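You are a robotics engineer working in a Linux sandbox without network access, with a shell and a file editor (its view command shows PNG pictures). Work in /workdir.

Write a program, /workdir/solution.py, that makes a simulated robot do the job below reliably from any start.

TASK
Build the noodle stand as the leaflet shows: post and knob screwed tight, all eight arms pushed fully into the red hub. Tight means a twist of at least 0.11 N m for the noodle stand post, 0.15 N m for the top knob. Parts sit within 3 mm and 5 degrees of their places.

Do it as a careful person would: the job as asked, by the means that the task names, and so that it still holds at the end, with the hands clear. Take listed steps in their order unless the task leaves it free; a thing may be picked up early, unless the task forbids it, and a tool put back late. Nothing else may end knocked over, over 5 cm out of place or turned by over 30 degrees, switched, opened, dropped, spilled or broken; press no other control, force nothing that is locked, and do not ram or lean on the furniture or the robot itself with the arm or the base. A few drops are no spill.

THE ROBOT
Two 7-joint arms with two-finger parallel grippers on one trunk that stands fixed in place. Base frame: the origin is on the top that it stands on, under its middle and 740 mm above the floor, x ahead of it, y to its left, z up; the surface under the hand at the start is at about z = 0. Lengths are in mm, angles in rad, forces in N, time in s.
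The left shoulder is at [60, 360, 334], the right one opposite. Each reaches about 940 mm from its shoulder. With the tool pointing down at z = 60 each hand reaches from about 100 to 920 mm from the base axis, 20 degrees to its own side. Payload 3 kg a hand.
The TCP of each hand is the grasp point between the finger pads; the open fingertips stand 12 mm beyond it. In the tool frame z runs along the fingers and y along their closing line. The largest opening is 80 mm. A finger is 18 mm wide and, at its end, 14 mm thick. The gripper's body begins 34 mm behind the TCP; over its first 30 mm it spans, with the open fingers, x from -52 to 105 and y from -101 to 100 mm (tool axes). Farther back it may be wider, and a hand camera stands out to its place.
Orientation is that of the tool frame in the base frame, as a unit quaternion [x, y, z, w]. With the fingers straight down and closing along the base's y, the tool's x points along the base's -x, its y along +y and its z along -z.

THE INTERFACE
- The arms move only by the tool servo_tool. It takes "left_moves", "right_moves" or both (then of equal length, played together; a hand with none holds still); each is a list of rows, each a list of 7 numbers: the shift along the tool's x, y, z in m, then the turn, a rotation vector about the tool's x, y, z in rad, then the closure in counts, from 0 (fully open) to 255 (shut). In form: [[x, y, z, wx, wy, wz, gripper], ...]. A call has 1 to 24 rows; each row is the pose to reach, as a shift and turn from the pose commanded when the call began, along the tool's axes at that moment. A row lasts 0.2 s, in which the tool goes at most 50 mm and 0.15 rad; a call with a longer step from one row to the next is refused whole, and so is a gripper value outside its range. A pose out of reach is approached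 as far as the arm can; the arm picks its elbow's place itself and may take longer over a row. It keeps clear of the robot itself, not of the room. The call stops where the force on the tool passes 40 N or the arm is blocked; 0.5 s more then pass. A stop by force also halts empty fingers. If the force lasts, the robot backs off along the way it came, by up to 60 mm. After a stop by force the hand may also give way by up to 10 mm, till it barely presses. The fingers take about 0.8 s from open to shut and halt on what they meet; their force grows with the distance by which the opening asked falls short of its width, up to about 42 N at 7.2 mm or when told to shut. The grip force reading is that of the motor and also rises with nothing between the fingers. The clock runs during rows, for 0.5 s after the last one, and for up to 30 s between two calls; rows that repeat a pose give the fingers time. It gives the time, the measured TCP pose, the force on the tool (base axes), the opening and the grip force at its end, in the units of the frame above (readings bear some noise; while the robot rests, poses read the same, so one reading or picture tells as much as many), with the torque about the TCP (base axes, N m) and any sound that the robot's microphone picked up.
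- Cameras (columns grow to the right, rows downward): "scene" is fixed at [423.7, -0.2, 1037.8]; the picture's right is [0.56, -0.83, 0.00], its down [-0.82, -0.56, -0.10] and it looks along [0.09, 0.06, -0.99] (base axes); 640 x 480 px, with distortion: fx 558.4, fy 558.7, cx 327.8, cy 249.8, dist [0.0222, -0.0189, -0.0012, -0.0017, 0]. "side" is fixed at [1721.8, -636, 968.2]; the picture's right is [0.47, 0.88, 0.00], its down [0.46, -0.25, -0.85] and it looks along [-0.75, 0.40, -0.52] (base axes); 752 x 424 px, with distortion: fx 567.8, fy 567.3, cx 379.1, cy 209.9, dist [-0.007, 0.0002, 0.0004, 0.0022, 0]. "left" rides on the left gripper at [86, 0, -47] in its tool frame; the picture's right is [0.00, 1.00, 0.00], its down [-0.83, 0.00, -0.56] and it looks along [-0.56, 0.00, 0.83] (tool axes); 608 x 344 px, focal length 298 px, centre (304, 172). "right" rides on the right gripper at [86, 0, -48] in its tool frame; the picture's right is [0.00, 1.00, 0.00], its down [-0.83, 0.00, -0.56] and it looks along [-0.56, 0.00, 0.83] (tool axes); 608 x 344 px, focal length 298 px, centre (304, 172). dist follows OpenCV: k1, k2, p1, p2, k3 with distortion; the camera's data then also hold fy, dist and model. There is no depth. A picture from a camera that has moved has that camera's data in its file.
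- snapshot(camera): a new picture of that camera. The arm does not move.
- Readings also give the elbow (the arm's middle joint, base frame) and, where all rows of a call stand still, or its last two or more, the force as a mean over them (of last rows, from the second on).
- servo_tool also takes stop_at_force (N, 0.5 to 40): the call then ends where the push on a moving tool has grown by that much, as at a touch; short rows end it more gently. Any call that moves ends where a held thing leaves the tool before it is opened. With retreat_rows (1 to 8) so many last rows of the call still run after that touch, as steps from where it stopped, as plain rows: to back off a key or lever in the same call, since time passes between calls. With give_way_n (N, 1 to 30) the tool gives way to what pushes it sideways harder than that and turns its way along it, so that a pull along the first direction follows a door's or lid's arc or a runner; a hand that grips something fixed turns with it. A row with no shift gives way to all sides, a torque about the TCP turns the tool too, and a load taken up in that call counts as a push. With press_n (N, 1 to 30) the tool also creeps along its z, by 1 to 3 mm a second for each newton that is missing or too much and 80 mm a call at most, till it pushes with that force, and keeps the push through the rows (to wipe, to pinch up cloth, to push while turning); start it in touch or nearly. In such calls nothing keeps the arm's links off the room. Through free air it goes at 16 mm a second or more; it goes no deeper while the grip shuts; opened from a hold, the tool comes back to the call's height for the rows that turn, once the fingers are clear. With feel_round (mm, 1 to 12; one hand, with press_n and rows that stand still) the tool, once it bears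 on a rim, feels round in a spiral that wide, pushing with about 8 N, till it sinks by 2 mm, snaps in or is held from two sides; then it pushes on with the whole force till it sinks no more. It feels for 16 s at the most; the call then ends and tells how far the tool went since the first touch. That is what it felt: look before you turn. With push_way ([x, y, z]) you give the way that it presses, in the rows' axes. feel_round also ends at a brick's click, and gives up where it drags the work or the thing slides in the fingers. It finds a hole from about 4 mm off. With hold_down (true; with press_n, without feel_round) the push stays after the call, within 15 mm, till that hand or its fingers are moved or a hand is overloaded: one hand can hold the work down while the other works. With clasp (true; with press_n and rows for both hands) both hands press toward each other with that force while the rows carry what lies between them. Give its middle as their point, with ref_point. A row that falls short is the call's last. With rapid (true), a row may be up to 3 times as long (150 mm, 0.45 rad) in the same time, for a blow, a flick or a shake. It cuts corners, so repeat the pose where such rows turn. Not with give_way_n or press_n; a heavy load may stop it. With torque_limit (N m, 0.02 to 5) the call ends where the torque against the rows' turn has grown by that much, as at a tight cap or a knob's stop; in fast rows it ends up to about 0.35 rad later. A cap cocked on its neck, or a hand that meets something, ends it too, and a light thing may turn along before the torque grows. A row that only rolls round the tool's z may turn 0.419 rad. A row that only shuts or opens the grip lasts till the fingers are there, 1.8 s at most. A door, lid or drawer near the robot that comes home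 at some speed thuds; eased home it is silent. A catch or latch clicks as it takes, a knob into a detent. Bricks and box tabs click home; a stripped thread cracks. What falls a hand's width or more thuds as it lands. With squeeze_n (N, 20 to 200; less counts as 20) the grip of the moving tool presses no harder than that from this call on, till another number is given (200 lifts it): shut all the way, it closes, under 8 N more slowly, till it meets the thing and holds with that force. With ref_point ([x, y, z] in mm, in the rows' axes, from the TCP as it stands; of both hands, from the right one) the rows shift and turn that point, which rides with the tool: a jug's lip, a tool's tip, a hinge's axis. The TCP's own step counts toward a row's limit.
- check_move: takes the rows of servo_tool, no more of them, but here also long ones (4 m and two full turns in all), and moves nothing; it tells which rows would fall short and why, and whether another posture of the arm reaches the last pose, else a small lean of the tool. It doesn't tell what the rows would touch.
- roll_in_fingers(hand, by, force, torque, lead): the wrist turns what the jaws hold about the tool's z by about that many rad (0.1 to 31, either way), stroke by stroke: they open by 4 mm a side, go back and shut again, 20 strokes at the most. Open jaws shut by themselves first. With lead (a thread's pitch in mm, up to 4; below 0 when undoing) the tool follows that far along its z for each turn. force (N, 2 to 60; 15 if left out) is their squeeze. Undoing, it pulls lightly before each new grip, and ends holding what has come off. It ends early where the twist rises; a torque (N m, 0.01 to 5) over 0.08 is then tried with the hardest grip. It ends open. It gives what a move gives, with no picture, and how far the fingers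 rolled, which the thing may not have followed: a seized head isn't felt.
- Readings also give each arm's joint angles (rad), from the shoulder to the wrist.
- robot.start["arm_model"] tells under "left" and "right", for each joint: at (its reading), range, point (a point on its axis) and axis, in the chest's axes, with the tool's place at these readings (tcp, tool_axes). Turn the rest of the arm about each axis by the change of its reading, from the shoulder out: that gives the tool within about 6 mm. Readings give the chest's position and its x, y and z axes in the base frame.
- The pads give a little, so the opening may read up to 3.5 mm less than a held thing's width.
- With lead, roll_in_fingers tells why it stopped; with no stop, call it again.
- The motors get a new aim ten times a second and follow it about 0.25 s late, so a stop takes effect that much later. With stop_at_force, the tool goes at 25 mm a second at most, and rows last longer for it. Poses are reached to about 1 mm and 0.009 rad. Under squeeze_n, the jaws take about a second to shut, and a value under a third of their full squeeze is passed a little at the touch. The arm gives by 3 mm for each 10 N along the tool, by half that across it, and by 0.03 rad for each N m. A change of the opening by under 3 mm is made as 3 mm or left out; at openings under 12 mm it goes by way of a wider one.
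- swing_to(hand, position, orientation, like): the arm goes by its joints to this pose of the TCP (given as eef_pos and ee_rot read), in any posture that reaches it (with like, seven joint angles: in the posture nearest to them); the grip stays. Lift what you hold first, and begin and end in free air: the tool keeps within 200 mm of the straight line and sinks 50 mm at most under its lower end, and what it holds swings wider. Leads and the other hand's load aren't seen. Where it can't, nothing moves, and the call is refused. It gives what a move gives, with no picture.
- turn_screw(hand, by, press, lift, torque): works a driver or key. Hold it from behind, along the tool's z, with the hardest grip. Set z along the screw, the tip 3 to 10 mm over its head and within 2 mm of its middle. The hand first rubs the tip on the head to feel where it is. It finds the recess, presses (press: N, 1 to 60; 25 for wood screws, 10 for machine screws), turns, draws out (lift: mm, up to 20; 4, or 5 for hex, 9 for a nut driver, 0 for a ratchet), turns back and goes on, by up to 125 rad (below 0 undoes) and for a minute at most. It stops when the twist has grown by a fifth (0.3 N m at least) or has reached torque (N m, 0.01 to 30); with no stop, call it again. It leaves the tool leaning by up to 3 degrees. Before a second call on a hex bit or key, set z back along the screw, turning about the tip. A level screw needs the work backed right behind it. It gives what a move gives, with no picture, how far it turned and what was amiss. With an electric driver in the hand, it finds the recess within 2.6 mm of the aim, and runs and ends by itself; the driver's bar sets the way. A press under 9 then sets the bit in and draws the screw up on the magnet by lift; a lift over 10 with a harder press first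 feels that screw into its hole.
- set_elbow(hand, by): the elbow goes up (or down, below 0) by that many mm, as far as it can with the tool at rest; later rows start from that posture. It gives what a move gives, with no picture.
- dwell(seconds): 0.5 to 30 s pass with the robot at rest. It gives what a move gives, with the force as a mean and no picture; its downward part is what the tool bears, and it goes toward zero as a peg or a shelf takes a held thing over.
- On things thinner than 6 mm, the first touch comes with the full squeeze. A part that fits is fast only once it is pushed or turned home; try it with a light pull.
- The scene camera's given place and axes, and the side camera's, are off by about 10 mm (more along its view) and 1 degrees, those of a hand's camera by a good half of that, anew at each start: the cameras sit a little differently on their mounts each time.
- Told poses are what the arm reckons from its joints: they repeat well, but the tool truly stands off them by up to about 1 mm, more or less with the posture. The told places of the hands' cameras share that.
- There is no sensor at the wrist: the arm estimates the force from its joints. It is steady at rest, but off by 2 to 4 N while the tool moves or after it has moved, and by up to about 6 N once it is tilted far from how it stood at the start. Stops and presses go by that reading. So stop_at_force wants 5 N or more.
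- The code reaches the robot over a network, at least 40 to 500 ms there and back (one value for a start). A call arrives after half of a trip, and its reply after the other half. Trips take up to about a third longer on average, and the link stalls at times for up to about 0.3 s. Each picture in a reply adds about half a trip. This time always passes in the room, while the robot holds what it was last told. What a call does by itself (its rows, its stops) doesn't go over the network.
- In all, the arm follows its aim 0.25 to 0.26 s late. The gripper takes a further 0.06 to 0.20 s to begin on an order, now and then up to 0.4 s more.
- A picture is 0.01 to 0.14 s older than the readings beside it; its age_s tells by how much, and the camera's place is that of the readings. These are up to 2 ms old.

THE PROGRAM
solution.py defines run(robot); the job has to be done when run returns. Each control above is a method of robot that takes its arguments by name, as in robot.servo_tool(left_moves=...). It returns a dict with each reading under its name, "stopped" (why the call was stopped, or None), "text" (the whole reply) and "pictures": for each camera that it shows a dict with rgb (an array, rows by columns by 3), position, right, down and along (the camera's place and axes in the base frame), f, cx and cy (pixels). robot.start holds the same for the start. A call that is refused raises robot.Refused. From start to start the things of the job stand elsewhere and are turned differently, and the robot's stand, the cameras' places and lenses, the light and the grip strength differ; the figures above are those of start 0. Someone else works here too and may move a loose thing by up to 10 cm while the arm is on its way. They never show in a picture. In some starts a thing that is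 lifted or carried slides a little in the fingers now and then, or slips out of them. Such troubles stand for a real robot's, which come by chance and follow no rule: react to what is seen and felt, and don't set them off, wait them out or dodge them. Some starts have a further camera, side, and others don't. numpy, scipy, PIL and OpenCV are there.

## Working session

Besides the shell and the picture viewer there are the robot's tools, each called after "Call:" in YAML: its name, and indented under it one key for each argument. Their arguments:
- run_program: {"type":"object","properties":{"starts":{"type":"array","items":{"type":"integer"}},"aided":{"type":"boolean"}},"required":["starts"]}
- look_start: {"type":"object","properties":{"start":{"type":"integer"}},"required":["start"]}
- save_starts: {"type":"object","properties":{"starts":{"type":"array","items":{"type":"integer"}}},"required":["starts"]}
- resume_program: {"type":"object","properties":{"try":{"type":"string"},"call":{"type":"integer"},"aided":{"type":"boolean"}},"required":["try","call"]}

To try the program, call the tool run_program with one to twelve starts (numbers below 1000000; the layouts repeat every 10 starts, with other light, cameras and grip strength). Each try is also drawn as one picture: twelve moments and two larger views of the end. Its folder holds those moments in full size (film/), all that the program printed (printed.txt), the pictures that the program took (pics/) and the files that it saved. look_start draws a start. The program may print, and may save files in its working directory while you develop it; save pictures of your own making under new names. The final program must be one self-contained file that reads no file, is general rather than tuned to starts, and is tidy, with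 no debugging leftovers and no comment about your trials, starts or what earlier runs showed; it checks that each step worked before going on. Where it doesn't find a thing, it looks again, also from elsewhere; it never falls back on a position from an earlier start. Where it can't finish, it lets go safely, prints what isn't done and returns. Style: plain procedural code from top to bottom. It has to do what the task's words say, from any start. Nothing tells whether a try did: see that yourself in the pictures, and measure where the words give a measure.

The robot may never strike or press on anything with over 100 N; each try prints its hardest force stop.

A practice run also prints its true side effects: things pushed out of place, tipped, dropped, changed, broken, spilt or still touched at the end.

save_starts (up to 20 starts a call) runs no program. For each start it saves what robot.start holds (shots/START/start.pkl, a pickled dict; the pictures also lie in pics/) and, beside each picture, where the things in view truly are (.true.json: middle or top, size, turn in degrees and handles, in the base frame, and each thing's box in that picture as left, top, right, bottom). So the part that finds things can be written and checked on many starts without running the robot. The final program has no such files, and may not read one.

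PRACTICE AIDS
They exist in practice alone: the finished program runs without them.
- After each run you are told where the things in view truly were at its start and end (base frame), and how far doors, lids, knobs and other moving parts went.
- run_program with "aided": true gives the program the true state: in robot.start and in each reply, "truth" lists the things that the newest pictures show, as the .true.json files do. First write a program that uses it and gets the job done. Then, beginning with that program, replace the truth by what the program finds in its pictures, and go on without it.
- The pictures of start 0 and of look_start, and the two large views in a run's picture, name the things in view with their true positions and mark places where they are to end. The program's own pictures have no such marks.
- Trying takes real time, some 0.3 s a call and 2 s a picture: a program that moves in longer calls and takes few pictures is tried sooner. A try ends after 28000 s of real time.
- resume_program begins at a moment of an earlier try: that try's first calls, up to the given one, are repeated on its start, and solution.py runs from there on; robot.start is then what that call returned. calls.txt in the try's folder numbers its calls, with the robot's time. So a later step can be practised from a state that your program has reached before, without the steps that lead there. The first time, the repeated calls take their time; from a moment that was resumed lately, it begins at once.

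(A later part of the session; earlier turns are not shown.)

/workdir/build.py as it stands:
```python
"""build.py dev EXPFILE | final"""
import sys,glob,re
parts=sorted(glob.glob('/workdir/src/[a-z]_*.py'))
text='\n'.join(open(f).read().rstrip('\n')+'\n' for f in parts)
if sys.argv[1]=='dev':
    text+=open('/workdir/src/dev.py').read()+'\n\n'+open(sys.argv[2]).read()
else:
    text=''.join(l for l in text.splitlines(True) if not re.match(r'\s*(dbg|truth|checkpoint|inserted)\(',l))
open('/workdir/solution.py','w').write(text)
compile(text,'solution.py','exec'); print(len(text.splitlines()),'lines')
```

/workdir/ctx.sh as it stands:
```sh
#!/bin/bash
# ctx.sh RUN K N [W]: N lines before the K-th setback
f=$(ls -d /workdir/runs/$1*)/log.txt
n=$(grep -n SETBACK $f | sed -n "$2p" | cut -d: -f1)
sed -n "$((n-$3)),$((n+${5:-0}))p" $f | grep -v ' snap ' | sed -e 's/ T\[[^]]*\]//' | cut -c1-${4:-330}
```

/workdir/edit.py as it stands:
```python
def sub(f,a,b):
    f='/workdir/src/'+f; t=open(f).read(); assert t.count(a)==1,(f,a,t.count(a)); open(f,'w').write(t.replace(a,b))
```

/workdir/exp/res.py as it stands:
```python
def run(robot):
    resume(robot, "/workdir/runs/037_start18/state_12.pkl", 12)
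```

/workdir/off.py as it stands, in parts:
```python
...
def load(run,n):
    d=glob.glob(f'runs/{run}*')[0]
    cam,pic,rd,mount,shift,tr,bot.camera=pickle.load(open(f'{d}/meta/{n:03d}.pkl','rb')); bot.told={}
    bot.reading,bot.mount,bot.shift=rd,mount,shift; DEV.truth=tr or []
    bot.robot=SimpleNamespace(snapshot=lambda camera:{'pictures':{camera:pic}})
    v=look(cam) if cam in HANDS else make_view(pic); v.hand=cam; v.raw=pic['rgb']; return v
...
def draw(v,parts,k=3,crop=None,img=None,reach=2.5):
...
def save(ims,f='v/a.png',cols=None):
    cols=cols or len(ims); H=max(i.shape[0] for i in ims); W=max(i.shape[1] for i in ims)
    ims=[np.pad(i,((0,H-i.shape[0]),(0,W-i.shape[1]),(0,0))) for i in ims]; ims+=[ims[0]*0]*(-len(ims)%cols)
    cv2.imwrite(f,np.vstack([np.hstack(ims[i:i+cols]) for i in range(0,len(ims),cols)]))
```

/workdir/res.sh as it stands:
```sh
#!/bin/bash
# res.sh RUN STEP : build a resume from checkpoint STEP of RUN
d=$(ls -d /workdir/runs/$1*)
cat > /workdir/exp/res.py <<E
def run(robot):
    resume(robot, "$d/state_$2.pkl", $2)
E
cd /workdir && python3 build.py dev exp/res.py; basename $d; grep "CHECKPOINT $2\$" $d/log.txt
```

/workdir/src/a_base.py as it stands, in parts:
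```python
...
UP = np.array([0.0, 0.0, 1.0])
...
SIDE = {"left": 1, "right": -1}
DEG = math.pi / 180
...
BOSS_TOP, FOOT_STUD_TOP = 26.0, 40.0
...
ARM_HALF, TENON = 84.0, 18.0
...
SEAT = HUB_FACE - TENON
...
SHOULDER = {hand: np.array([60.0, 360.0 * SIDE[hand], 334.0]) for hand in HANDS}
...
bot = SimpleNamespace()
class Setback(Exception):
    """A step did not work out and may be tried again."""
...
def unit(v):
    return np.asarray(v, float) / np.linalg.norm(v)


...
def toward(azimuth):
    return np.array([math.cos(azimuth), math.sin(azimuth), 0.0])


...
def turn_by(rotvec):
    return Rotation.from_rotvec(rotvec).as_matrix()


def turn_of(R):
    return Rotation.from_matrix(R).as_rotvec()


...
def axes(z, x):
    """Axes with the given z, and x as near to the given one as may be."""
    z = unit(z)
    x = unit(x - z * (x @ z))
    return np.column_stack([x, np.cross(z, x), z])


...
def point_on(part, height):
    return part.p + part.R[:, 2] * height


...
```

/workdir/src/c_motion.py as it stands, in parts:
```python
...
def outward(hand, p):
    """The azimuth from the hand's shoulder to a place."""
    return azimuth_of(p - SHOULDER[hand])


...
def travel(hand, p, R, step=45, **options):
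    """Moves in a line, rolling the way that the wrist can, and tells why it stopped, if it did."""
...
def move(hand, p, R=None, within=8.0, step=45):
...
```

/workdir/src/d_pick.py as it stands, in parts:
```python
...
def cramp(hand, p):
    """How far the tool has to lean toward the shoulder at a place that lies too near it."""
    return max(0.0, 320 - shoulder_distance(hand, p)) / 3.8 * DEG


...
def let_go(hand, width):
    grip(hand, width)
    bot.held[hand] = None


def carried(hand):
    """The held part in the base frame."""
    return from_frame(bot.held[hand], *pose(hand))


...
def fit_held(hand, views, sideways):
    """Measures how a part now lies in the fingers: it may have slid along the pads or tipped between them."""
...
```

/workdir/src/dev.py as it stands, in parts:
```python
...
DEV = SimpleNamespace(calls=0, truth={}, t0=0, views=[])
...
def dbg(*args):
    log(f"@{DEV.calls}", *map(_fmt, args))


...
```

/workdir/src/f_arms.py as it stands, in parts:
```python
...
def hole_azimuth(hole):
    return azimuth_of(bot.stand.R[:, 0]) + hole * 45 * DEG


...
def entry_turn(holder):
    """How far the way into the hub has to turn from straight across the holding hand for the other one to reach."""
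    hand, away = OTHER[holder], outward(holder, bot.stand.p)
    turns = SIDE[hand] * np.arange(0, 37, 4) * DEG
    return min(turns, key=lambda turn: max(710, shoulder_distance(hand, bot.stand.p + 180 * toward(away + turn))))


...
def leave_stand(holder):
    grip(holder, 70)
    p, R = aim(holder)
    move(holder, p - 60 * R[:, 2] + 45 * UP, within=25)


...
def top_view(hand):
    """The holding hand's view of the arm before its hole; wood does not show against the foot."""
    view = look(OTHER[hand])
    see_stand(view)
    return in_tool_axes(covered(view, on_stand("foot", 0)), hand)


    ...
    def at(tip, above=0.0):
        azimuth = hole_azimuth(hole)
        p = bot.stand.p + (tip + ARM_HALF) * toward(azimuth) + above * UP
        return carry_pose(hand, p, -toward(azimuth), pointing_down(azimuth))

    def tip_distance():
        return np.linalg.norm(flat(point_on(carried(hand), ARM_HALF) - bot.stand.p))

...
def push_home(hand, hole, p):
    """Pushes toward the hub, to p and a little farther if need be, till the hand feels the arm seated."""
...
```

```bash
cd /workdir && ./ctx.sh 039_start29 1 75 300 6
```

```text
@503 stand <crown [581.5, -100.8, 199.0] yaw11.0 s0.77>
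@503 count [[0, 0.880, 0.900], [1, 0.050, 18.000], [2, 0.720, 0.500], [3, 0.010, 18.000], [4, 0.890, 0.700], [5, 0.020, 18.000], [6, 0.700, 0.500], [7, 0.040, 18.000]]
      ARMS hub [ 582. -101.  199.] -170.0 0 | az100.3 r95.5 z196 t92; az10.8 r95.7 z196 t92; az-170.3 r95.4 z196 t92; az-79.6 r94.5 z196 t92
   504 740.1 r6 [702.3, -251.2, 324.7] F[-1.5, -2.0, -1.2] w70.2 q0.0,0.557,1.531,-2.128  | 
   505 741.8 l5 [577.9, 225.1, 255.2] F[1.9, -2.7, -1.3] w10.8 q0.044,-0.009,0.88,-1.307  | 
   506 743.4 l5 [705.3, 79.9, 253.8] F[3.1, -2.5, -2.3] w10.8 q0.105,-0.068,1.101,-1.721  | 
   507 744.5 l2 [705.2, 81.2, 198.7] F[2.4, -2.9, -4.8] w10.8 q0.108,-0.08,0.988,-1.723  | 
@508 side <crown [581.4, -100.2, 199.3] yaw11.0 s0.94> [-0.1   0.59  0.3 ]
@508 held <arm [-35.8, -0.7, -0.6] z[-1.0, 0.009, -0.006] s0.80> -> <arm [-36.6, -0.7, 0.1] z[-1.0, 0.007, -0.004] s0.95> TRUE [-36.9  -0.2   0.4] t90
   509 745.6 l1 [701.2, 74.8, 199.3] F[2.7, -1.9, -4.0] w10.8 q0.11,-0.079,0.998,-1.705  | 
@510 side <crown [581.4, -100.2, 199.3] yaw11.0 s0.92> [-0.06  0.6   0.26]
@510 held <arm [-36.6, -0.7, 0.1] z[-1.0, 0.007, -0.004] s0.95> -> <arm [-36.4, -0.8, 0.3] z[-1.0, 0.006, -0.006] s0.97> TRUE [-36.6  -0.7   0.1] t90
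   511 746.7 r1 [702.1, -251.2, 324.3] F[-0.8, -1.9, -0.7] w70.2 q0.0,0.555,1.529,-2.126  | 
@512 EDGE right j4 0.46 q3 -1.22 in persist mount_arm slide_in hold_stand swing
   512 749.9 r0 [540.9, -136.1, 331.8] F[-1.1, -1.4, -0.3] w70.2 q-1.216,-0.932,-0.065,-2.759 swing_to | 
@514 EDGE right j6 0.27 q3 -2.00 in slide_in hold_stand
   514 751.3 r2 [566.0, -114.3, 257.8] F[-2.0, -0.8, 0.1] w70.2 q-1.997,-0.459,-0.309,-3.152  | 
@515 EDGE right j6 0.24 q3 -2.25 in slide_in hold_stand
   515 752.3 r1 [583.1, -99.5, 236.7] F[-1.9, -1.5, 0.1] w70.2 q-2.246,-0.29,-0.34,-3.293  | 
@516 EDGE right j6 0.24 q3 -2.25 in mount_arm slide_in hold_stand grip
   516 753.7 r1 [583.1, -99.9, 236.9] F[-0.1, -1.9, -0.3] w30.4 q-2.246,-0.29,-0.34,-3.293  | 
   517 754.8 l2 [672.2, 32.1, 199.9] F[2.0, -3.5, -1.8] w10.8 q0.129,-0.091,0.981,-1.625  | 
@518 stand <crown [581.6, -100.4, 199.0] yaw10.0 s0.99>
@518 held <arm [-36.4, -0.8, 0.3] z[-1.0, 0.006, -0.006] s0.97> -> <arm [-36.8, -0.7, 0.6] z[-1.0, 0.005, -0.011] s0.82> TRUE [-36.8  -0.4   0.6] t90
@518 front [22.03 33.08  0.39]
   519 755.9 l1 [670.8, 25.7, 199.2] F[1.2, -2.8, -1.9] w10.8 q0.131,-0.101,0.979,-1.623  | 
   520 758.2 l10 [667.2, 21.1, 200.2] F[2.1, -2.5, -2.3] w10.8 q0.134,-0.103,0.977,-1.614 {'stop_at_force': 7} | stopped in row 8 (left hand): the force on the tool changed by as much as was asked; the commanded pose now lies on the row's line, as far along as the tool got
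@520 entered 27.858
   521 759.0 l1 [678.1, 35.7, 198.8] F[2.1, -2.8, -3.9] w10.8 q0.131,-0.099,0.993,-1.646  | 
   522 759.9 l1 [674.6, 30.7, 199.7] F[2.1, -2.7, -2.9] w10.8 q0.133,-0.101,0.991,-1.635  | 
@523 stand <crown [581.0, -101.2, 199.0] yaw10.0 s0.98>
@523 held <arm [-36.8, -0.7, 0.6] z[-1.0, 0.005, -0.011] s0.82> -> <arm [-37.5, -0.4, 0.7] z[-1.0, 0.006, -0.013] s0.61> TRUE [-36.2   0.3   3.2] t86
@523 front [23.6  32.64 -0.09]
   524 761.2 l1 [670.9, 25.6, 200.7] F[2.3, -1.6, -2.8] w10.8 q0.134,-0.105,0.981,-1.623  | 
   525 763.6 l10 [667.1, 20.2, 200.4] F[2.1, -0.1, -2.6] w10.8 q0.138,-0.108,0.979,-1.613 {'stop_at_force': 7} | stopped in row 9 (left hand): the force on the tool changed by as much as was asked; the commanded pose now lies on the row's line, as far along as the tool got
@525 entered 27.382
   526 764.5 l1 [677.2, 35.9, 200.2] F[1.8, -2.3, -3.7] w10.8 q0.136,-0.105,0.983,-1.649  | 
   527 765.4 l1 [674.2, 30.8, 202.2] F[1.6, -2.5, -3.3] w10.8 q0.138,-0.105,0.986,-1.632  | 
@528 stand <crown [580.7, -102.0, 198.9] yaw10.0 s0.98>
@528 held <arm [-37.5, -0.4, 0.7] z[-1.0, 0.006, -0.013] s0.61> -> <arm [-37.8, -0.2, 0.6] z[-1.0, 0.009, -0.014] s0.59> TRUE [-36.6  -0.1   3.7] t85
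@528 front [23.57 33.12  2.4 ]
   529 766.6 l1 [670.1, 25.1, 201.6] F[3.1, -2.0, -3.9] w10.8 q0.141,-0.106,0.984,-1.63  | 
   530 769.1 l10 [665.7, 19.3, 202.2] F[3.2, -1.7, -3.5] w10.8 q0.145,-0.108,0.984,-1.618 {'stop_at_force': 7} | stopped in row 10 (left hand): the force on the tool changed by as much as was asked; the commanded pose now lies on the row's line, as far along as the tool got
@530 entered 26.372
   531 770.0 l1 [677.6, 35.4, 200.7] F[1.7, -5.0, -2.4] w10.8 q0.136,-0.112,0.995,-1.637  | 
   532 770.8 l1 [673.8, 30.3, 198.6] F[3.5, -4.3, -1.8] w10.8 q0.138,-0.115,0.988,-1.625  | 
@533 stand <crown [580.1, -103.0, 198.9] yaw10.0 s0.99>
@533 held <arm [-37.8, -0.2, 0.6] z[-1.0, 0.009, -0.014] s0.59> -> <arm [-37.1, -0.0, 0.5] z[-1.0, 0.01, -0.014] s0.44> TRUE [-36.1   0.    6.8] t81
@533 front [24.39 34.09 -2.1 ]
   534 772.0 l1 [670.3, 24.1, 198.3] F[2.1, -3.6, -2.8] w10.8 q0.143,-0.112,0.981,-1.618  | 
   535 774.9 l11 [661.1, 11.5, 198.2] F[2.0, -1.6, -3.0] w10.8 q0.15,-0.115,0.977,-1.602 {'stop_at_force': 7} | 
@535 entered 19.228
   536 776.9 l7 [656.0, 4.3, 198.9] F[5.5, 3.2, -3.3] w10.8 q0.152,-0.12,0.976,-1.581  | 
@536 push 0 5.777
   537 778.0 l2 [655.4, 3.5, 199.1] F[6.2, 6.3, -3.3] w10.8 q0.152,-0.122,0.977,-1.58  | 
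@537 push 2 8.718
@537 pushed 9.413
   538 779.2 l1 [652.1, -1.2, 198.1] F[2.7, -2.0, -3.5] w39.6 q0.154,-0.124,0.974,-1.571  | heard: thud
   539 780.3 l2 [651.9, -1.1, 249.7] F[1.6, -2.9, -3.0] w39.6 q0.166,-0.113,1.079,-1.58  | 
   540 781.5 l2 [652.1, -0.8, 320.5] F[1.6, -4.5, -3.7] w39.6 q0.18,-0.101,1.234,-1.588  | 
   541 784.0 l0 [429.6, 560.4, 320.3] F[3.7, -2.5, -3.3] w39.6 q-0.105,-0.042,1.021,-2.04 swing_to | 
@542 stand <crown [579.8, -103.2, 199.0] yaw9.6 s0.99>
@542 mounted 1 0.212
      ARMS hub [ 580. -103.  199.] -170.0 0 | az99.8 r94.4 z196 t92; az9.7 r95.4 z196 t92; az-170.3 r95.4 z197 t92; az-80.3 r95.4 z197 t92
@543 EDGE right j6 0.23 q3 -2.24 in persist mount_arm leave_stand grip
   543 785.5 r1 [581.3, -102.1, 237.0] F[-1.6, -1.4, -0.3] w70.4 q-2.239,-0.297,-0.344,-3.29  | 
@544 EDGE right j4 0.45 q3 -1.26 in mount_arm leave_stand
   544 786.8 r3 [548.1, -132.0, 322.6] F[-0.3, -1.8, -0.9] w70.4 q-1.265,-0.754,-0.106,-2.915  | 
@544 SETBACK mount_arm the arm did not stay in its hole
   545 787.9 l1 [430.0, 559.9, 319.6] F[2.5, -2.0, -3.4] w53.7 q-0.101,-0.044,1.018,-2.03  | 
@546 EDGE right j4 0.45 q3 -1.28 in build persist clear_hands grip
   546 788.7 r1 [548.3, -131.1, 322.1] F[-0.4, -1.9, -0.7] w80.1 q-1.276,-0.75,-0.108,-2.918  | 
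@547 EDGE right j4 0.39 q3 -1.06 in build persist clear_hands
   547 789.5 r1 [526.1, -150.8, 349.6] F[-0.4, -1.0, -0.9] w80.1 q-1.063,-0.833,0.014,-2.889  | 
   548 793.2 r0 [431.1, -559.5, 320.4] F[0.2, 2.6, 0.0] w80.1 q-0.093,-0.037,1.018,-2.035 swing_to | 
```

```bash
cd /workdir && n=$(grep -n "passed its limit" runs/039_start21/log.txt | head -1 | cut -d: -f1); echo $n; sed -n "$((n-14)),$((n+6))p" runs/039_start21/log.txt | cut -c1-420; ls runs/039_start29
```

```text
580
@384 room 15.000 0.000 15.000
   385 730.8 l1 [328.4, 222.0, 319.2] F[1.3, 0.5, 0.8] T[-0.08, 0.36, -0.17] w28.2 q0.063,0.021,1.117,-2.196  | 
   386 734.8 l0 [257.9, 149.0, 319.5] F[2.2, 2.0, 0.4] T[-0.06, 0.35, -0.11] w28.2 q0.016,0.014,1.281,0.007 swing_to | 
@387 EDGE left j4 0.06 q3 0.04 in take go_over
   387 736.5 l4 [257.1, 149.4, 141.8] F[1.6, 0.6, 2.4] T[-0.06, 0.3, -0.12] w28.2 q0.04,0.03,0.637,-0.002  | 
@388 EDGE left j4 0.06 q3 0.04 in fetch take
   388 737.6 l1 [257.9, 148.6, 142.3] F[0.7, 1.4, 0.6] T[-0.17, 0.28, -0.14] w28.2 q0.04,0.03,0.634,-0.002  | 
   389 snap left
@389 take 120 <arm [237.4, 167.9, 21.1] z[0.701, -0.713, 0.002] s0.77>
@390 EDGE left j4 0.07 q3 0.05 in fetch take
   390 739.5 l2 [257.8, 147.5, 67.2] F[1.0, -0.2, 0.8] T[-0.07, 0.07, -0.05] w28.2 q0.052,0.017,0.305,0.017  | 
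   391 snap left
@391 take 45 <arm [238.1, 166.9, 21.5] z[0.701, -0.713, 0.002] s0.81>
   392 741.2 l1 [258.1, 147.3, 45.8] F[1.7, 0.2, -0.8] T[-0.01, 0.23, -0.02] w28.2 q0.047,-0.007,0.209,0.033  | 
   393 743.3 l1 [257.5, 147.5, 22.5] F[0.8, 1.3, -1.0] T[0.0, 0.31, -0.05] w28.2 q0.028,-0.03,0.12,0.049 {'stop_at_force': 7} | stops so far: 1, the hardest at 40 N / stopped in row 1 (left hand): the force on the tool passed its limit at 40 N (the readings are from after the stop); the commanded pose is now the measured one
   394 744.5 l1 [257.6, 147.4, 23.5] F[1.9, 1.1, -1.3] T[-0.08, 0.4, -0.02] w28.2 q0.03,-0.03,0.124,0.049  | stops so far: 1, the hardest at 40 N
   395 745.8 l1 [257.5, 147.4, 23.3] F[2.0, 1.0, -1.1] T[-0.07, 0.41, -0.03] w10.8 q0.03,-0.03,0.124,0.049  | stops so far: 1, the hardest at 40 N
@396 EDGE left j4 0.07 q3 0.07 in take rise
   396 747.1 l2 [257.8, 146.8, 68.9] F[0.3, 1.4, -0.7] T[-0.06, 0.08, -0.24] w10.8 q0.068,0.016,0.305,0.016  | stops so far: 1, the hardest at 40 N
   397 snap left
@397 held <arm [27.0, 0.0, 6.1] z[-0.991, -0.0, -0.132] s0.00> -> <arm [27.2, -0.8, 4.1] z[-0.992, -0.002, -0.124] s0.88> TRUE [28.   0.1  4.3] t90
calls.txt
film
film.png
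log.txt
meta
pics
printed.txt
solution.py
state_1.pkl
state_10.pkl
state_11.pkl
state_13.pkl
state_2.pkl
state_3.pkl
state_4.pkl
state_5.pkl
state_6.pkl
state_7.pkl
state_8.pkl
state_9.pkl
```

```bash
cd /workdir && ls runs/039_start21/pics | head -80 | tr '\n' ' '; grep -l "passed its limit" runs/03[3-9]*/log.txt; cat off.py; grep -h -B1 -A3 "take 45 <arm \[2[0-9][0-9]" runs/03[6-9]*/log.txt | cut -c1-260 | head -60
```

```text
000_left.json 000_left.png 000_right.json 000_right.png 000_scene.json 000_scene.png 000_side.json 000_side.png 007_scene.json 007_scene.png 011_left.json 011_left.png 013_left.json 013_left.png 016_left.json 016_left.png 018_left.json 018_left.png 021_left.json 021_left.png 023_left.json 023_left.png 030_right.json 030_right.png 033_right.json 033_right.png 035_right.json 035_right.png 038_right.json 038_right.png 040_right.json 040_right.png 043_right.json 043_right.png 049_right.json 049_right.png 052_right.json 052_right.png 059_right.json 059_right.png 061_right.json 061_right.png 068_right.json 068_right.png 072_right.json 072_right.png 078_left.json 078_left.png 089_left.json 089_left.png 090_left.json 090_left.png 092_left.json 092_left.png 127_left.json 127_left.png 130_left.json 130_left.png 133_left.json 133_left.png 135_left.json 135_left.png 141_left.json 141_left.png 143_left.json 143_left.png 150_left.json 150_left.png 153_left.json 153_left.png 154_left.json 154_left.png 156_left.json 156_left.png 166_left.json 166_left.png 168_left.json 168_left.png 171_left.json 171_left.png runs/035_start7/log.txt
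runs/038_start18/log.txt
runs/039_start21/log.txt
"""offline helpers: from off import *"""
import glob,pickle,os,sys
os.chdir('/workdir')
for f in sorted(glob.glob('/workdir/src/[a-z]_*.py')): exec(open(f).read())
_cwd=os.getcwd(); os.makedirs('/tmp/offl',exist_ok=True); os.chdir('/tmp/offl'); exec(open('/workdir/src/dev.py').read()); os.chdir(_cwd)
log=print
def load(run,n):
    d=glob.glob(f'runs/{run}*')[0]
    cam,pic,rd,mount,shift,tr,bot.camera=pickle.load(open(f'{d}/meta/{n:03d}.pkl','rb')); bot.told={}
    bot.reading,bot.mount,bot.shift=rd,mount,shift; DEV.truth=tr or []
    bot.robot=SimpleNamespace(snapshot=lambda camera:{'pictures':{camera:pic}})
    v=look(cam) if cam in HANDS else make_view(pic); v.hand=cam; v.raw=pic['rgb']; return v
def in_tool(v):
    p,R=pose(v.hand); return SimpleNamespace(**{**vars(v),'p':R.T@(v.p-p),'R':R.T@v.R})
def draw(v,parts,k=3,crop=None,img=None,reach=2.5):
    im=cv2.resize(np.ascontiguousarray(v.raw[...,::-1]) if img is None else np.clip(img*3+60,0,255).astype(np.uint8)[...,None].repeat(3,2),None,fx=k,fy=k,interpolation=cv2.INTER_CUBIC)
    for part in parts:
        pts,miss,sl,clear,_=find_edges(part,v,reach)
        for q,m,c in zip(project(v,pts),miss,clear):
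            col=(0,255,0) if abs(m)<.6 and c>.5 else (0,255,255) if c>.5 else (255,0,0)
            cv2.circle(im,tuple(np.round((q+.5)*k-.5).astype(int).tolist()),1,col,-1)
    for h in v.hidden: cv2.polylines(im,[np.round((h[1]+.5)*k).astype(np.int32)],True,(255,0,255),1)
    if crop: im=im[crop[1]*k:crop[3]*k,crop[0]*k:crop[2]*k]
    return im
def save(ims,f='v/a.png',cols=None):
    cols=cols or len(ims); H=max(i.shape[0] for i in ims); W=max(i.shape[1] for i in ims)
    ims=[np.pad(i,((0,H-i.shape[0]),(0,W-i.shape[1]),(0,0))) for i in ims]; ims+=[ims[0]*0]*(-len(ims)%cols)
    cv2.imwrite(f,np.vstack([np.hstack(ims[i:i+cols]) for i in range(0,len(ims),cols)]))
   230 snap left
@230 take 45 <arm [267.4, 197.8, 23.6] z[0.698, -0.716, -0.001] s0.92>
   231 370.6 l1 [286.6, 178.1, 48.1] F[0.4, 0.1, -2.3] T[0.13, 0.12, 0.01] w27.4 q0.052,-0.028  | 
   232 372.1 l1 [286.7, 177.9, 23.3] F[1.6, -1.6, 0.8] T[0.11, 0.18, -0.03] w27.4 q0.007,0.021 {'stop_at_force': 7} | 
   233 372.9 l1 [286.9, 178.0, 23.5] F[1.6, -1.6, 0.7] T[0.11, 0.19, -0.02] w27.4 q0.007,0.021  | 
--
   238 snap left
@238 take 45 <arm [267.5, 197.0, 21.7] z[0.702, -0.712, 0.006] s0.85>
   239 468.7 l1 [286.8, 176.7, 45.3] F[1.1, 1.4, -0.2] T[-0.09, 0.28, -0.06] w28.2 q0.042,-0.073,0.204,-0.052  | 
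   240 471.0 l1 [287.2, 176.9, 22.5] F[0.4, 1.1, 1.3] T[-0.17, 0.17, -0.06] w28.2 q-0.014,-0.14,0.117,0.0 {'stop_at_force': 7} | stopped in row 1 (left hand): the force on the tool changed by as much as was asked; the commanded pose now lies on the row's line,
   241 472.1 l1 [287.1, 176.9, 23.3] F[0.8, 2.1, -1.3] T[-0.22, 0.19, -0.11] w28.2 q-0.016,-0.14,0.12,0.002  | 
--
   314 snap left
@314 take 45 <arm [297.8, 226.1, 21.3] z[0.702, -0.713, -0.003] s0.80>
   315 602.4 l1 [317.3, 206.7, 46.0] F[2.4, 2.6, 0.4] T[-0.31, 0.31, -0.13] w27.6 q0.024,-0.183,0.168,-0.11  | 
   316 604.2 l1 [317.9, 206.4, 22.2] F[1.4, 2.2, 0.4] T[-0.25, 0.12, 0.12] w27.6 q-0.037,-0.239,0.08,-0.066 {'stop_at_force': 7} | 
   317 605.4 l1 [317.9, 206.5, 22.0] F[2.6, 1.9, 2.9] T[-0.14, 0.32, 0.14] w27.6 q-0.038,-0.239,0.079,-0.066  | 
--
   391 snap left
@391 take 45 <arm [238.1, 166.9, 21.5] z[0.701, -0.713, 0.002] s0.81>
   392 741.2 l1 [258.1, 147.3, 45.8] F[1.7, 0.2, -0.8] T[-0.01, 0.23, -0.02] w28.2 q0.047,-0.007,0.209,0.033  | 
   393 743.3 l1 [257.5, 147.5, 22.5] F[0.8, 1.3, -1.0] T[0.0, 0.31, -0.05] w28.2 q0.028,-0.03,0.12,0.049 {'stop_at_force': 7} | stops so far: 1, the hardest at 40 N / stopped in row 1 (left hand): the force on the tool passed its limit at 40 N (the readings ar
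   394 744.5 l1 [257.6, 147.4, 23.5] F[1.9, 1.1, -1.3] T[-0.08, 0.4, -0.02] w28.2 q0.03,-0.03,0.124,0.049  | stops so far: 1, the hardest at 40 N
```

```bash
cd /workdir && python3 - <<'E'
from off import *
a=load('039_start21',391); b=load('039_start21',389); c=load('039_start21',7); d=load('039_start21',397)
save([draw(a,[],k=1),draw(b,[],k=1),draw(c,[],k=1),draw(d,[],k=1)],cols=2)
for t in load('039_start21',7) and DEV.truth: print(t['name'],t['centre'],t.get('size'),t.get('foot_top_z'))
E
```

```text
Traceback (most recent call last):
  File "<stdin>", line 2, in <module>
  File "/workdir/off.py", line 9, in load
    cam,pic,rd,mount,shift,tr,bot.camera=pickle.load(open(f'{d}/meta/{n:03d}.pkl','rb')); bot.told={}
                                                     ~~~~^^^^^^^^^^^^^^^^^^^^^^^^^^^^^^
FileNotFoundError: [Errno 2] No such file or directory: 'runs/039_start21/meta/007.pkl'
```

View /workdir/v/a.png

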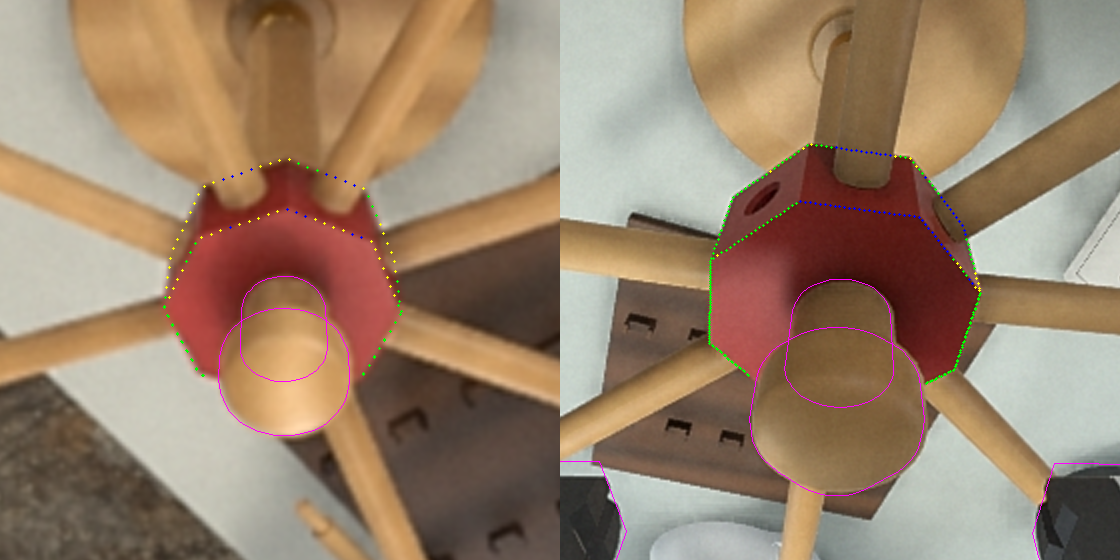

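```bash
cd /workdir && ls runs/039_start21/meta | tr '\n' ' ' | head -c 700; echo; python3 - <<'E'
from off import *
a=load('039_start21',391); b=load('039_start21',389); d=load('039_start21',397)
c=cv2.imread('runs/039_start21/pics/007_scene.png')
save([draw(a,[],k=1),draw(b,[],k=1),c,draw(d,[],k=1)],cols=2)
for t in DEV.truth: print(t['name'],t['centre'],t.get('size'),t.get('foot_top_z'))
E
```

```text
005.pkl 008.pkl 010.pkl 012.pkl 014.pkl 016.pkl 018.pkl 023.pkl 025.pkl 027.pkl 029.pkl 031.pkl 033.pkl 038.pkl 040.pkl 045.pkl 047.pkl 053.pkl 056.pkl 060.pkl 069.pkl 070.pkl 072.pkl 100.pkl 102.pkl 105.pkl 107.pkl 112.pkl 114.pkl 120.pkl 123.pkl 124.pkl 126.pkl 134.pkl 136.pkl 139.pkl 141.pkl 146.pkl 148.pkl 154.pkl 157.pkl 158.pkl 160.pkl 164.pkl 166.pkl 170.pkl 172.pkl 224.pkl 226.pkl 229.pkl 231.pkl 236.pkl 238.pkl 244.pkl 248.pkl 251.pkl 261.pkl 264.pkl 266.pkl 269.pkl 276.pkl 278.pkl 282.pkl 284.pkl 292.pkl 300.pkl 305.pkl 307.pkl 312.pkl 314.pkl 320.pkl 324.pkl 327.pkl 337.pkl 340.pkl 342.pkl 345.pkl 352.pkl 354.pkl 358.pkl 360.pkl 368.pkl 377.pkl 382.pkl 384.pkl 389.pkl 391.pkl 397.
noodle stand foot [466.0, 20.0, 20.0] [170.0, 170.0, 40.0] [0.0, 40.0]
arm hub [466.0, 20.0, 199.0] [58.0, 58.0, 26.0] [186.0, 212.0]
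drying arm [694.0, -102.0, 23.0] [12.0, 12.0, 168.0] [16.0, 30.0]
drying arm [666.0, -133.0, 23.0] [12.0, 12.0, 168.0] [16.0, 30.0]
drying arm [638.0, -164.0, 23.0] [12.0, 12.0, 168.0] [16.0, 30.0]
drying arm [610.0, -196.0, 23.0] [12.0, 12.0, 168.0] [16.0, 30.0]
drying arm [328.0, 256.0, 23.0] [12.0, 12.0, 168.0] [16.0, 30.0]
drying arm [538.0, -42.0, 196.0] [12.0, 12.0, 168.0] [186.0, 207.0]
drying arm [404.0, -53.0, 196.0] [12.0, 12.0, 168.0] [186.0, 207.0]
drying arm [238.0, 167.0, 69.0] [12.0, 12.0, 168.0] [61.0, 77.0]
noodle stand post [466.0, 20.0, 126.0] [26.0, 26.0, 200.0] [26.0, 226.0]
top knob [466.0, 20.0, 231.0] [32.0, 32.0, 38.0] [212.0, 250.0]
right noodle board [250.0, 185.0, 11.0] [260.0, 250.0, 21.0] [0.0, 21.0]
small yellow t-shirt [528.0, -575.0, 38.0] None None
ironing basket [535.0, -578.0, 23.0] [245.0, 205.0, 45.0] [0.0, 45.0]
noodle stand leaflet [343.0, -260.0, 133.0] [420.0, 193.0, 265.0] [0.0, 265.0]
```

View /workdir/v/a.png

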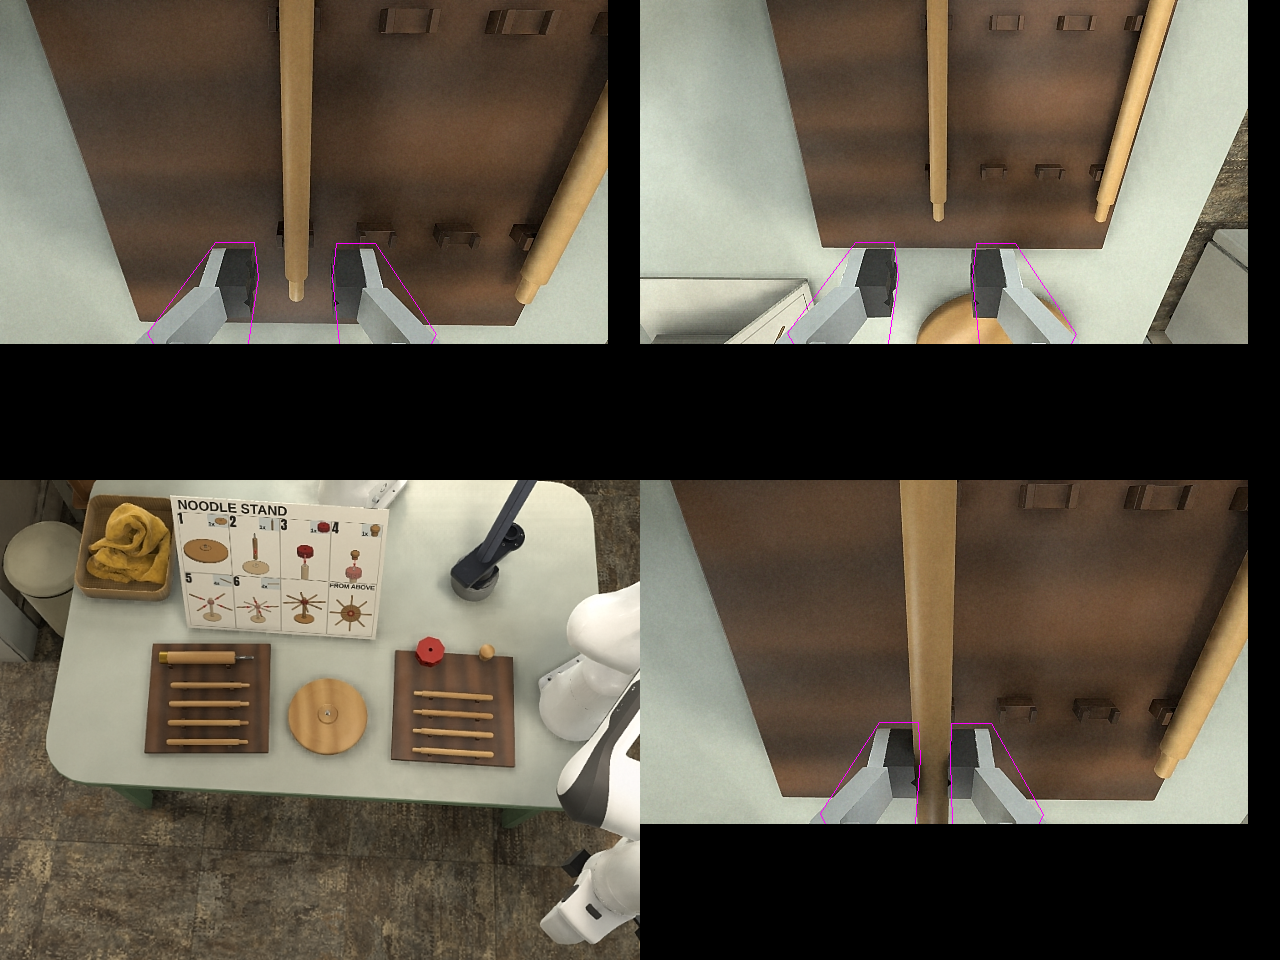

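```bash
cd /workdir && python3 - <<'E'
from off import *
st,n,model=pickle.load(open('runs/039_start29/state_8.pkl','rb'))
print(model['right'])
for k in (508,518,542):
    load('039_start29',k); print(k,bot.reading['right_joint angles'],bot.reading['right_elbow'],bot.reading['left_joint angles'],bot.reading['left_elbow'])
E
ls *.py exp; grep -h "hold_stand swing" -A1 runs/039_start21/log.txt | cut -c1-200 | head; grep -c EDGE runs/039*/log.txt
```

```text
{'at': [0.07871, -0.12008, 0.07714, 2.41641, 0.01152, 0.84422, 0.1487], 'range': [[-2.86234, 2.86234], [-1.72788, 1.72788], [-2.86234, 2.86234], [0.10472, 3.03687], [-2.86234, 2.86234], [-0.57596, 3.12414], [-3.64774, 2.07694]], 'point': [[60.0, -360.0, 0.0], [60.0, -360.0, 0.0], [22.2, -363.0, 313.8], [103.2, -350.2, 323.6], [441.3, -299.1, 130.5], [441.3, -299.1, 130.5], [528.4, -286.2, 23.5]], 'axis': [[0.0, 0.0, 1.0], [-0.0787, 0.9969, 0.0], [-0.1195, -0.0094, 0.9928], [-0.1547, 0.9879, -0.0092], [0.7399, 0.1096, -0.6637], [-0.1471, 0.9891, -0.0006], [0.001, -0.0005, -1.0]], 'slides': [False, False, False, False, False, False, False], 'tcp': [528.5, -286.2, -76.5], 'tool_axes': [[-1.0, 0.0011, -0.001], [0.0011, 1.0, -0.0005], [0.001, -0.0005, -1.0]]}
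508 [0.002, 0.49, 0.0, 1.429, 0.555, 1.529, -2.128] [282.0, -359.1, 574.1] [0.321, 0.607, 0.108, 1.546, -0.08, 0.988, -1.723] [292.0, 273.1, 546.9]
518 [2.615, -0.312, -2.246, 2.513, -0.29, -0.342, -3.293] [219.0, -378.2, 618.9] [0.387, 0.583, 0.129, 1.585, -0.091, 0.981, -1.625] [280.0, 259.0, 552.9]
542 [2.597, -0.307, -2.236, 2.522, -0.3, -0.344, -3.288] [216.9, -379.0, 620.0] [-0.387, -0.372, -0.105, 2.492, -0.042, 1.021, -2.04] [21.0, 353.0, 658.1]
build.py
c1.py
edit.py
lib0.py
lib1.py
m1.py
m2.py
m3.py
m4.py
mont.py
off.py
solution.py
t1.py
t10.py
t11.py
t12.py
t2.py
t3.py
t4.py
t5.py
t6.py
t7.py
t8.py
t9.py
tab.py
vis0.py

exp:
common.py
e1.py
e10.py
e11.py
e12.py
e13.py
e2.py
e3.py
e4.py
e5.py
e6.py
e7.py
e8.py
e9.py
full.py
probe.py
res.py
runs/039_start21/log.txt:84
runs/039_start23/log.txt:9
runs/039_start27/log.txt:2
runs/039_start29/log.txt:26
```

```bash
cd /workdir && cat > ik.py <<'E'
from off import *
MODEL=pickle.load(open('runs/039_start29/state_8.pkl','rb'))[2]
CH=np.array([0,0,334.])
def fk(hand,q):
    m=MODEL[hand]; R=np.eye(3); t=np.zeros(3); ax=[];pt=[]
    for a,p,q0,qq in zip(m['axis'],m['point'],m['at'],q):
        a=unit(a);p=np.array(p); ax.append(R@a); pt.append(R@p+t+CH)
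        Rj=turn_by(a*(qq-q0)); t=t+R@(p-Rj@p); R=R@Rj
    return R@np.array(m['tcp'])+t+CH, R@np.array(m['tool_axes']).T, np.array(ax), np.array(pt)
def ik(hand,p,R,q,free=(0,1,3,4,5,6)):
    q=np.array(q,float); free=list(free)
    for _ in range(200):
        pp,RR,ax,pt=fk(hand,q)
        e=np.r_[(p-pp)/300,turn_of(R@turn_by(turn_of(RR)).T)]
        J=np.vstack([np.cross(ax,pp-pt).T/300,ax.T])[:,free]
        q[free]+=np.clip(np.linalg.solve(J.T@J+1e-4*np.eye(len(free)),J.T@e),-.2,.2)
        if np.linalg.norm(e)<1e-5: break
    return q,np.linalg.norm(e)
E
python3 - <<'E'
from ik import *
load('039_start29',518); print(fk('right',bot.reading['right_joint angles'])[0],bot.reading['right_eef_pos'])
for hand,d in (('right',480),('right',583),('right',700)):
  for out in (0,7,14):
    p=SHOULDER[hand]*[1,1,0]+d*toward(26*DEG)+237*UP
    away=toward((26+out)*DEG)
    for lean in (28+d/30,):
        R=axes(away*math.tan(lean*DEG)-UP,UP)
        q,e=ik(hand,p,R,[.45,.3,0,2.4,0,-.4,-3.14]); q2,e2=ik(hand,p-55*away+95*UP,R,q)
        print(d,out,round(lean,1),q,round(e,3),'| pre',q2,round(e2,3))
E
for s in 21 23 27 29; do echo == $s; grep -E " (l|r)1 .* w(29|30|31)\.[0-9] q" runs/039_start$s/log.txt | awk '{print $1,$3,$4,$5,$6,$14}' | awk -F, '$5<0.2' | grep -E "23[5-8]\.[0-9]\]" | head -10; done
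```

```text
[582.69 -99.18 236.72] [583.0, -99.8, 236.9]
480 0 44.0 [ 0.45 -0.07  0.    2.85  0.   -0.41 -3.14] 0.0 | pre [ 0.45 -0.58  0.    2.97 -0.   -0.01 -3.14] 0.0
480 7 44.0 [ 0.29 -0.05  0.    2.82 -0.51 -0.42 -2.88] 0.0 | pre [ 0.55 -0.58  0.    2.93  0.63  0.03 -3.79] 0.0
480 14 44.0 [ 0.17 -0.01  0.    2.74 -0.93 -0.45 -2.66] 0.0 | pre [ 0.05 -0.3   0.    2.55 -2.03 -0.49 -1.56] 0.0
583 0 47.4 [ 0.45  0.19  0.    2.54  0.   -0.41 -3.14] 0.0 | pre [ 0.45 -0.21  0.    2.69 -0.02 -0.17 -3.12] 0.0
583 7 47.4 [ 0.33  0.2   0.    2.51 -0.47 -0.42 -2.88] 0.0 | pre [ 0.17 -0.08  0.    2.34 -1.87 -0.31 -1.54] 0.0
583 14 47.4 [ 0.23  0.24  0.    2.42 -0.9  -0.44 -2.62] 0.0 | pre [ 0.12 -0.03  0.    2.31 -1.84 -0.43 -1.69] 0.0
700 0 51.3 [ 0.45  0.45  0.    2.14  0.   -0.35 -3.14] 0.0 | pre [ 0.45  0.12  0.    2.33  0.   -0.21 -3.14] 0.0
700 7 51.3 [ 0.33  0.47  0.    2.09 -0.57 -0.35 -2.75] 0.0 | pre [ 0.23  0.23  0.    1.95 -1.9  -0.28 -1.45] 0.0
700 14 51.3 [ 0.25  0.52  0.    1.94 -1.14 -0.38 -2.32] 0.0 | pre [ 0.19  0.28  0.    1.9  -1.87 -0.41 -1.58] 0.0
== 21
290 l1 [465.2, 19.7, 236.1] q1.108,0.391,-0.443,-3.52
366 l1 [465.4, 19.8, 236.4] q1.136,0.375,-0.435,-3.512
443 l1 [465.9, 21.2, 236.0] q1.14,0.367,-0.426,-3.503
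531 l1 [466.2, 20.1, 235.9] q1.134,0.377,-0.442,-3.52
604 l1 [466.5, 17.0, 235.9] q1.105,0.408,-0.438,-3.541
665 l1 [466.5, 20.5, 235.7] q1.129,0.393,-0.443,-3.531
738 l1 [466.5, 19.4, 236.2] q0.988,0.307,-0.424,-3.431
847 l1 [465.2, 20.4, 235.9] q1.119,0.368,-0.435,-3.503
== 23
250 l1 [483.5, -123.8, 237.1] q0.171,0.15,-0.384,-3.302
311 l1 [477.3, -120.9, 236.6] q0.18,0.159,-0.391,-3.311
372 l1 [477.1, -121.3, 236.7] q0.227,0.197,-0.386,-3.351
433 l1 [476.6, -123.1, 236.3] q0.157,0.154,-0.387,-3.299
494 r1 [477.3, -125.0, 236.5] q0.92,-0.321,-0.422,-2.852
556 r1 [476.2, -125.3, 236.8] q0.876,-0.326,-0.421,-2.847
617 r1 [476.1, -124.5, 236.8] q0.927,-0.344,-0.419,-2.826
678 r1 [477.6, -125.0, 236.4] q0.909,-0.33,-0.417,-2.845
== 27
276 l1 [527.6, -105.8, 236.7] q-0.229,-0.239,-0.377,-2.883
337 l1 [526.4, -106.5, 236.3] q-0.222,-0.232,-0.374,-2.892
398 l1 [526.1, -106.1, 235.9] q-0.192,-0.195,-0.382,-2.93
459 l1 [526.3, -107.1, 236.1] q-0.246,-0.25,-0.377,-2.871
519 r1 [526.9, -104.1, 236.2] q0.347,-0.206,-0.412,-3.065
580 r1 [526.9, -103.5, 236.2] q0.316,-0.185,-0.417,-3.079
641 r1 [527.7, -102.7, 235.6] q0.314,-0.211,-0.41,-3.054
714 r1 [527.5, -104.1, 236.1] q0.328,-0.187,-0.414,-3.074
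== 29
273 l1 [585.1, -104.0, 236.4] q-0.18,-0.262,-0.356,-2.861
334 l1 [582.1, -101.7, 236.7] q-0.122,-0.18,-0.353,-2.955
395 l1 [581.3, -102.4, 236.5] q-0.178,-0.222,-0.353,-2.894
456 l1 [582.4, -101.2, 236.3] q-0.166,-0.229,-0.344,-2.89
516 r1 [583.1, -99.9, 236.9] q-2.246,-0.29,-0.34,-3.293
615 r1 [582.6, -98.2, 237.0] q-2.267,-0.283,-0.349,-3.293
677 r1 [583.0, -100.1, 235.8] q-2.265,-0.278,-0.342,-3.295
739 r1 [582.9, -98.6, 237.3] q-2.248,-0.295,-0.344,-3.283
```

```bash
cd /workdir && for r in runs/03[5-9]*; do echo -n "$(basename $r): "; grep -h -B1 " front " $r/log.txt | grep held | sed -e 's/.*-> //' | awk '{for(i=1;i<=NF;i++) if($i ~ /^s[01]\./) printf "%s ",substr($i,2,4)}'; echo -n " | "; grep -h " entered " $r/log.txt | awk '{printf "%.0f ",$3}'; echo; done
```

```text
035_start1: 0.59 0.55 0.55 0.66 0.61 0.77 0.76 0.73  | 20 19 19 19 19 19 19 19 
035_start2: 0.70  | 19 
035_start5: 0.78  | 19 
035_start6: 0.85 0.75 0.84 0.76 0.80 0.81 0.84 0.83  | 19 19 19 19 19 19 19 19 
035_start7: 0.88 0.92 0.90 0.89 0.58 0.63  | 20 18 19 19 19 19 
035_start9: 0.87 0.87 0.88 0.86 0.73 0.78 0.79 0.76  | 18 19 19 19 19 19 19 19 
036_start5:  | 
037_start11:  | 
037_start12: 0.79 0.75 0.79 0.76 0.72 0.69 0.74 0.77  | 18 19 19 19 19 19 20 19 
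037_start17: 0.76 0.77 0.78 0.79  | 19 19 19 19 
037_start18: 0.84 0.75 0.78 0.82 0.67 0.59 0.67 0.65  | 19 19 19 19 19 19 19 19 
038_start18:  | 
039_start21: 0.69 0.65 0.64 0.69 0.65 0.61 0.62 0.69  | 19 20 19 19 19 19 18 19 
039_start23: 0.81 0.80 0.84 0.80 0.91 0.91 0.93 0.93  | 20 19 19 19 19 19 19 19 
039_start27: 0.69 0.64 0.72 0.65 0.74 0.79 0.78 0.75  | 19 19 19 19 18 19 19 19 
039_start29: 0.71 0.71 0.67 0.67 0.82 0.61 0.59 0.44 0.82 0.78 0.77  | 19 18 19 19 28 27 26 19 19 19 19 
```

```bash
cd /workdir && cp -r src src_bak3 && cat edit.py && python3 - <<'E'
from edit import sub
sub('c_motion','''    like = [-SIDE[hand] * outward(hand, p), reach - 0.25, 0, 2.35 - 1.3 * reach, 0, 1.1, SIDE[hand] * roll - 0.785]
''','''    bend = 1.1 - 1.8 * max(0.0, R[:, 2] @ toward(outward(hand, p)))
    like = [-SIDE[hand] * outward(hand, p), reach - 0.25, 0, 2.35 - 1.3 * reach, 0, bend, SIDE[hand] * roll - 0.785]
''')
sub('f_arms','''    away = toward(outward(holder, p) + entry_turn(holder) / 2)
''','''    away = toward(outward(holder, p))
''')
sub('f_arms','''    def at(tip, above=0.0):
        azimuth = hole_azimuth(hole)
''','''    def at(tip, above=int(bot.variation / 2)):
        azimuth = hole_azimuth(hole)
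''')
sub('f_arms','''    for above in (0, 0, 1.5, -1.5):
        move(hand, *at(40, above))
        fit_held(hand, [side, top_view(hand)], 3)
        dbg("front", point_on(carried(hand), ARM_HALF) - bot.stand.p)
        move(hand, *at(34, above))
        travel(hand, *at(19, above), step=1.5, stop_at_force=7)
        dbg("entered", tip_distance())
        if tip_distance() < 23:
            push_home(hand, hole, at(SEAT - 4, above)[0])
            dbg("pushed", tip_distance())
            let_go(hand, 40)
            return
        move(hand, *at(46, above))
    raise Setback("the arm does not go into the hole")
''','''    move(hand, *at(40))
    fit_held(hand, [side, top_view(hand)], 3)
    dbg("front", point_on(carried(hand), ARM_HALF) - bot.stand.p)
    move(hand, *at(34))
    travel(hand, *at(19), step=1.5, stop_at_force=7)
    dbg("entered", tip_distance())
    if tip_distance() > 23:
        move(hand, *at(92))
        leave_stand(holder)
        raise Setback("the arm does not go into the hole")
    push_home(hand, hole, at(SEAT - 4)[0])
    dbg("pushed", tip_distance())
    let_go(hand, 40)
''')
sub('d_pick','''        p[2] = max(p[2], 13.5 if p[2] < (10.5 if part.kind == "arm" else 17.5) else 22.5)
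''','''        ground = 0.0 if p[2] < (10.5 if part.kind == "arm" else 17.5) else BOARD_TOP
        p[2] = max(p[2], ground + 14 + 9 * math.sin(cramp(hand, p)))
''')
sub('a_base','''BOSS_TOP, FOOT_STUD_TOP = 26.0, 40.0
''','''BOARD_TOP, BOSS_TOP, FOOT_STUD_TOP = 10.0, 26.0, 40.0
''')
E
./res.sh 039_start29 8; grep -h -E "top knob|arm hub" runs/039_start21/printed.txt | head -3; python3 - <<'E'
import json,glob
for s in (0,1,4,8):
    t=json.load(open(glob.glob(f'/workdir/shots/{s}/pics/*scene.true.json')[0]))
    t=t if isinstance(t,list) else t.get('things',t)
    print(s,[(x['name'],x['centre'],x['foot_top_z']) for x in t if 'hub' in x['name'] or 'knob' in x['name']])
E
```

```text
def sub(f,a,b):
    f='/workdir/src/'+f; t=open(f).read(); assert t.count(a)==1,(f,a,t.count(a)); open(f,'w').write(t.replace(a,b))
1594 lines
039_start29
@468 CHECKPOINT 8
0 [('arm hub', [242.0, 79.0, 22.0], [9.0, 35.0]), ('top knob', [166.0, 183.0, 28.0], [9.0, 47.0])]
1 [('arm hub', [204.0, 63.0, 22.0], [9.0, 35.0]), ('top knob', [117.0, 148.0, 28.0], [9.0, 47.0])]
4 [('arm hub', [397.0, 48.0, 22.0], [9.0, 35.0]), ('top knob', [321.0, 201.0, 19.0], [0.0, 38.0])]
8 [('arm hub', [430.0, -10.0, 22.0], [9.0, 35.0]), ('top knob', [674.0, 152.0, 19.0], [0.0, 38.0])]Traceback (most recent call last):
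  File "<stdin>", line 2, in <module>
  File "/workdir/edit.py", line 2, in sub
    f='/workdir/src/'+f; t=open(f).read(); assert t.count(a)==1,(f,a,t.count(a)); open(f,'w').write(t.replace(a,b))
                           ~~~~^^^
FileNotFoundError: [Errno 2] No such file or directory: '/workdir/src/c_motion'
```

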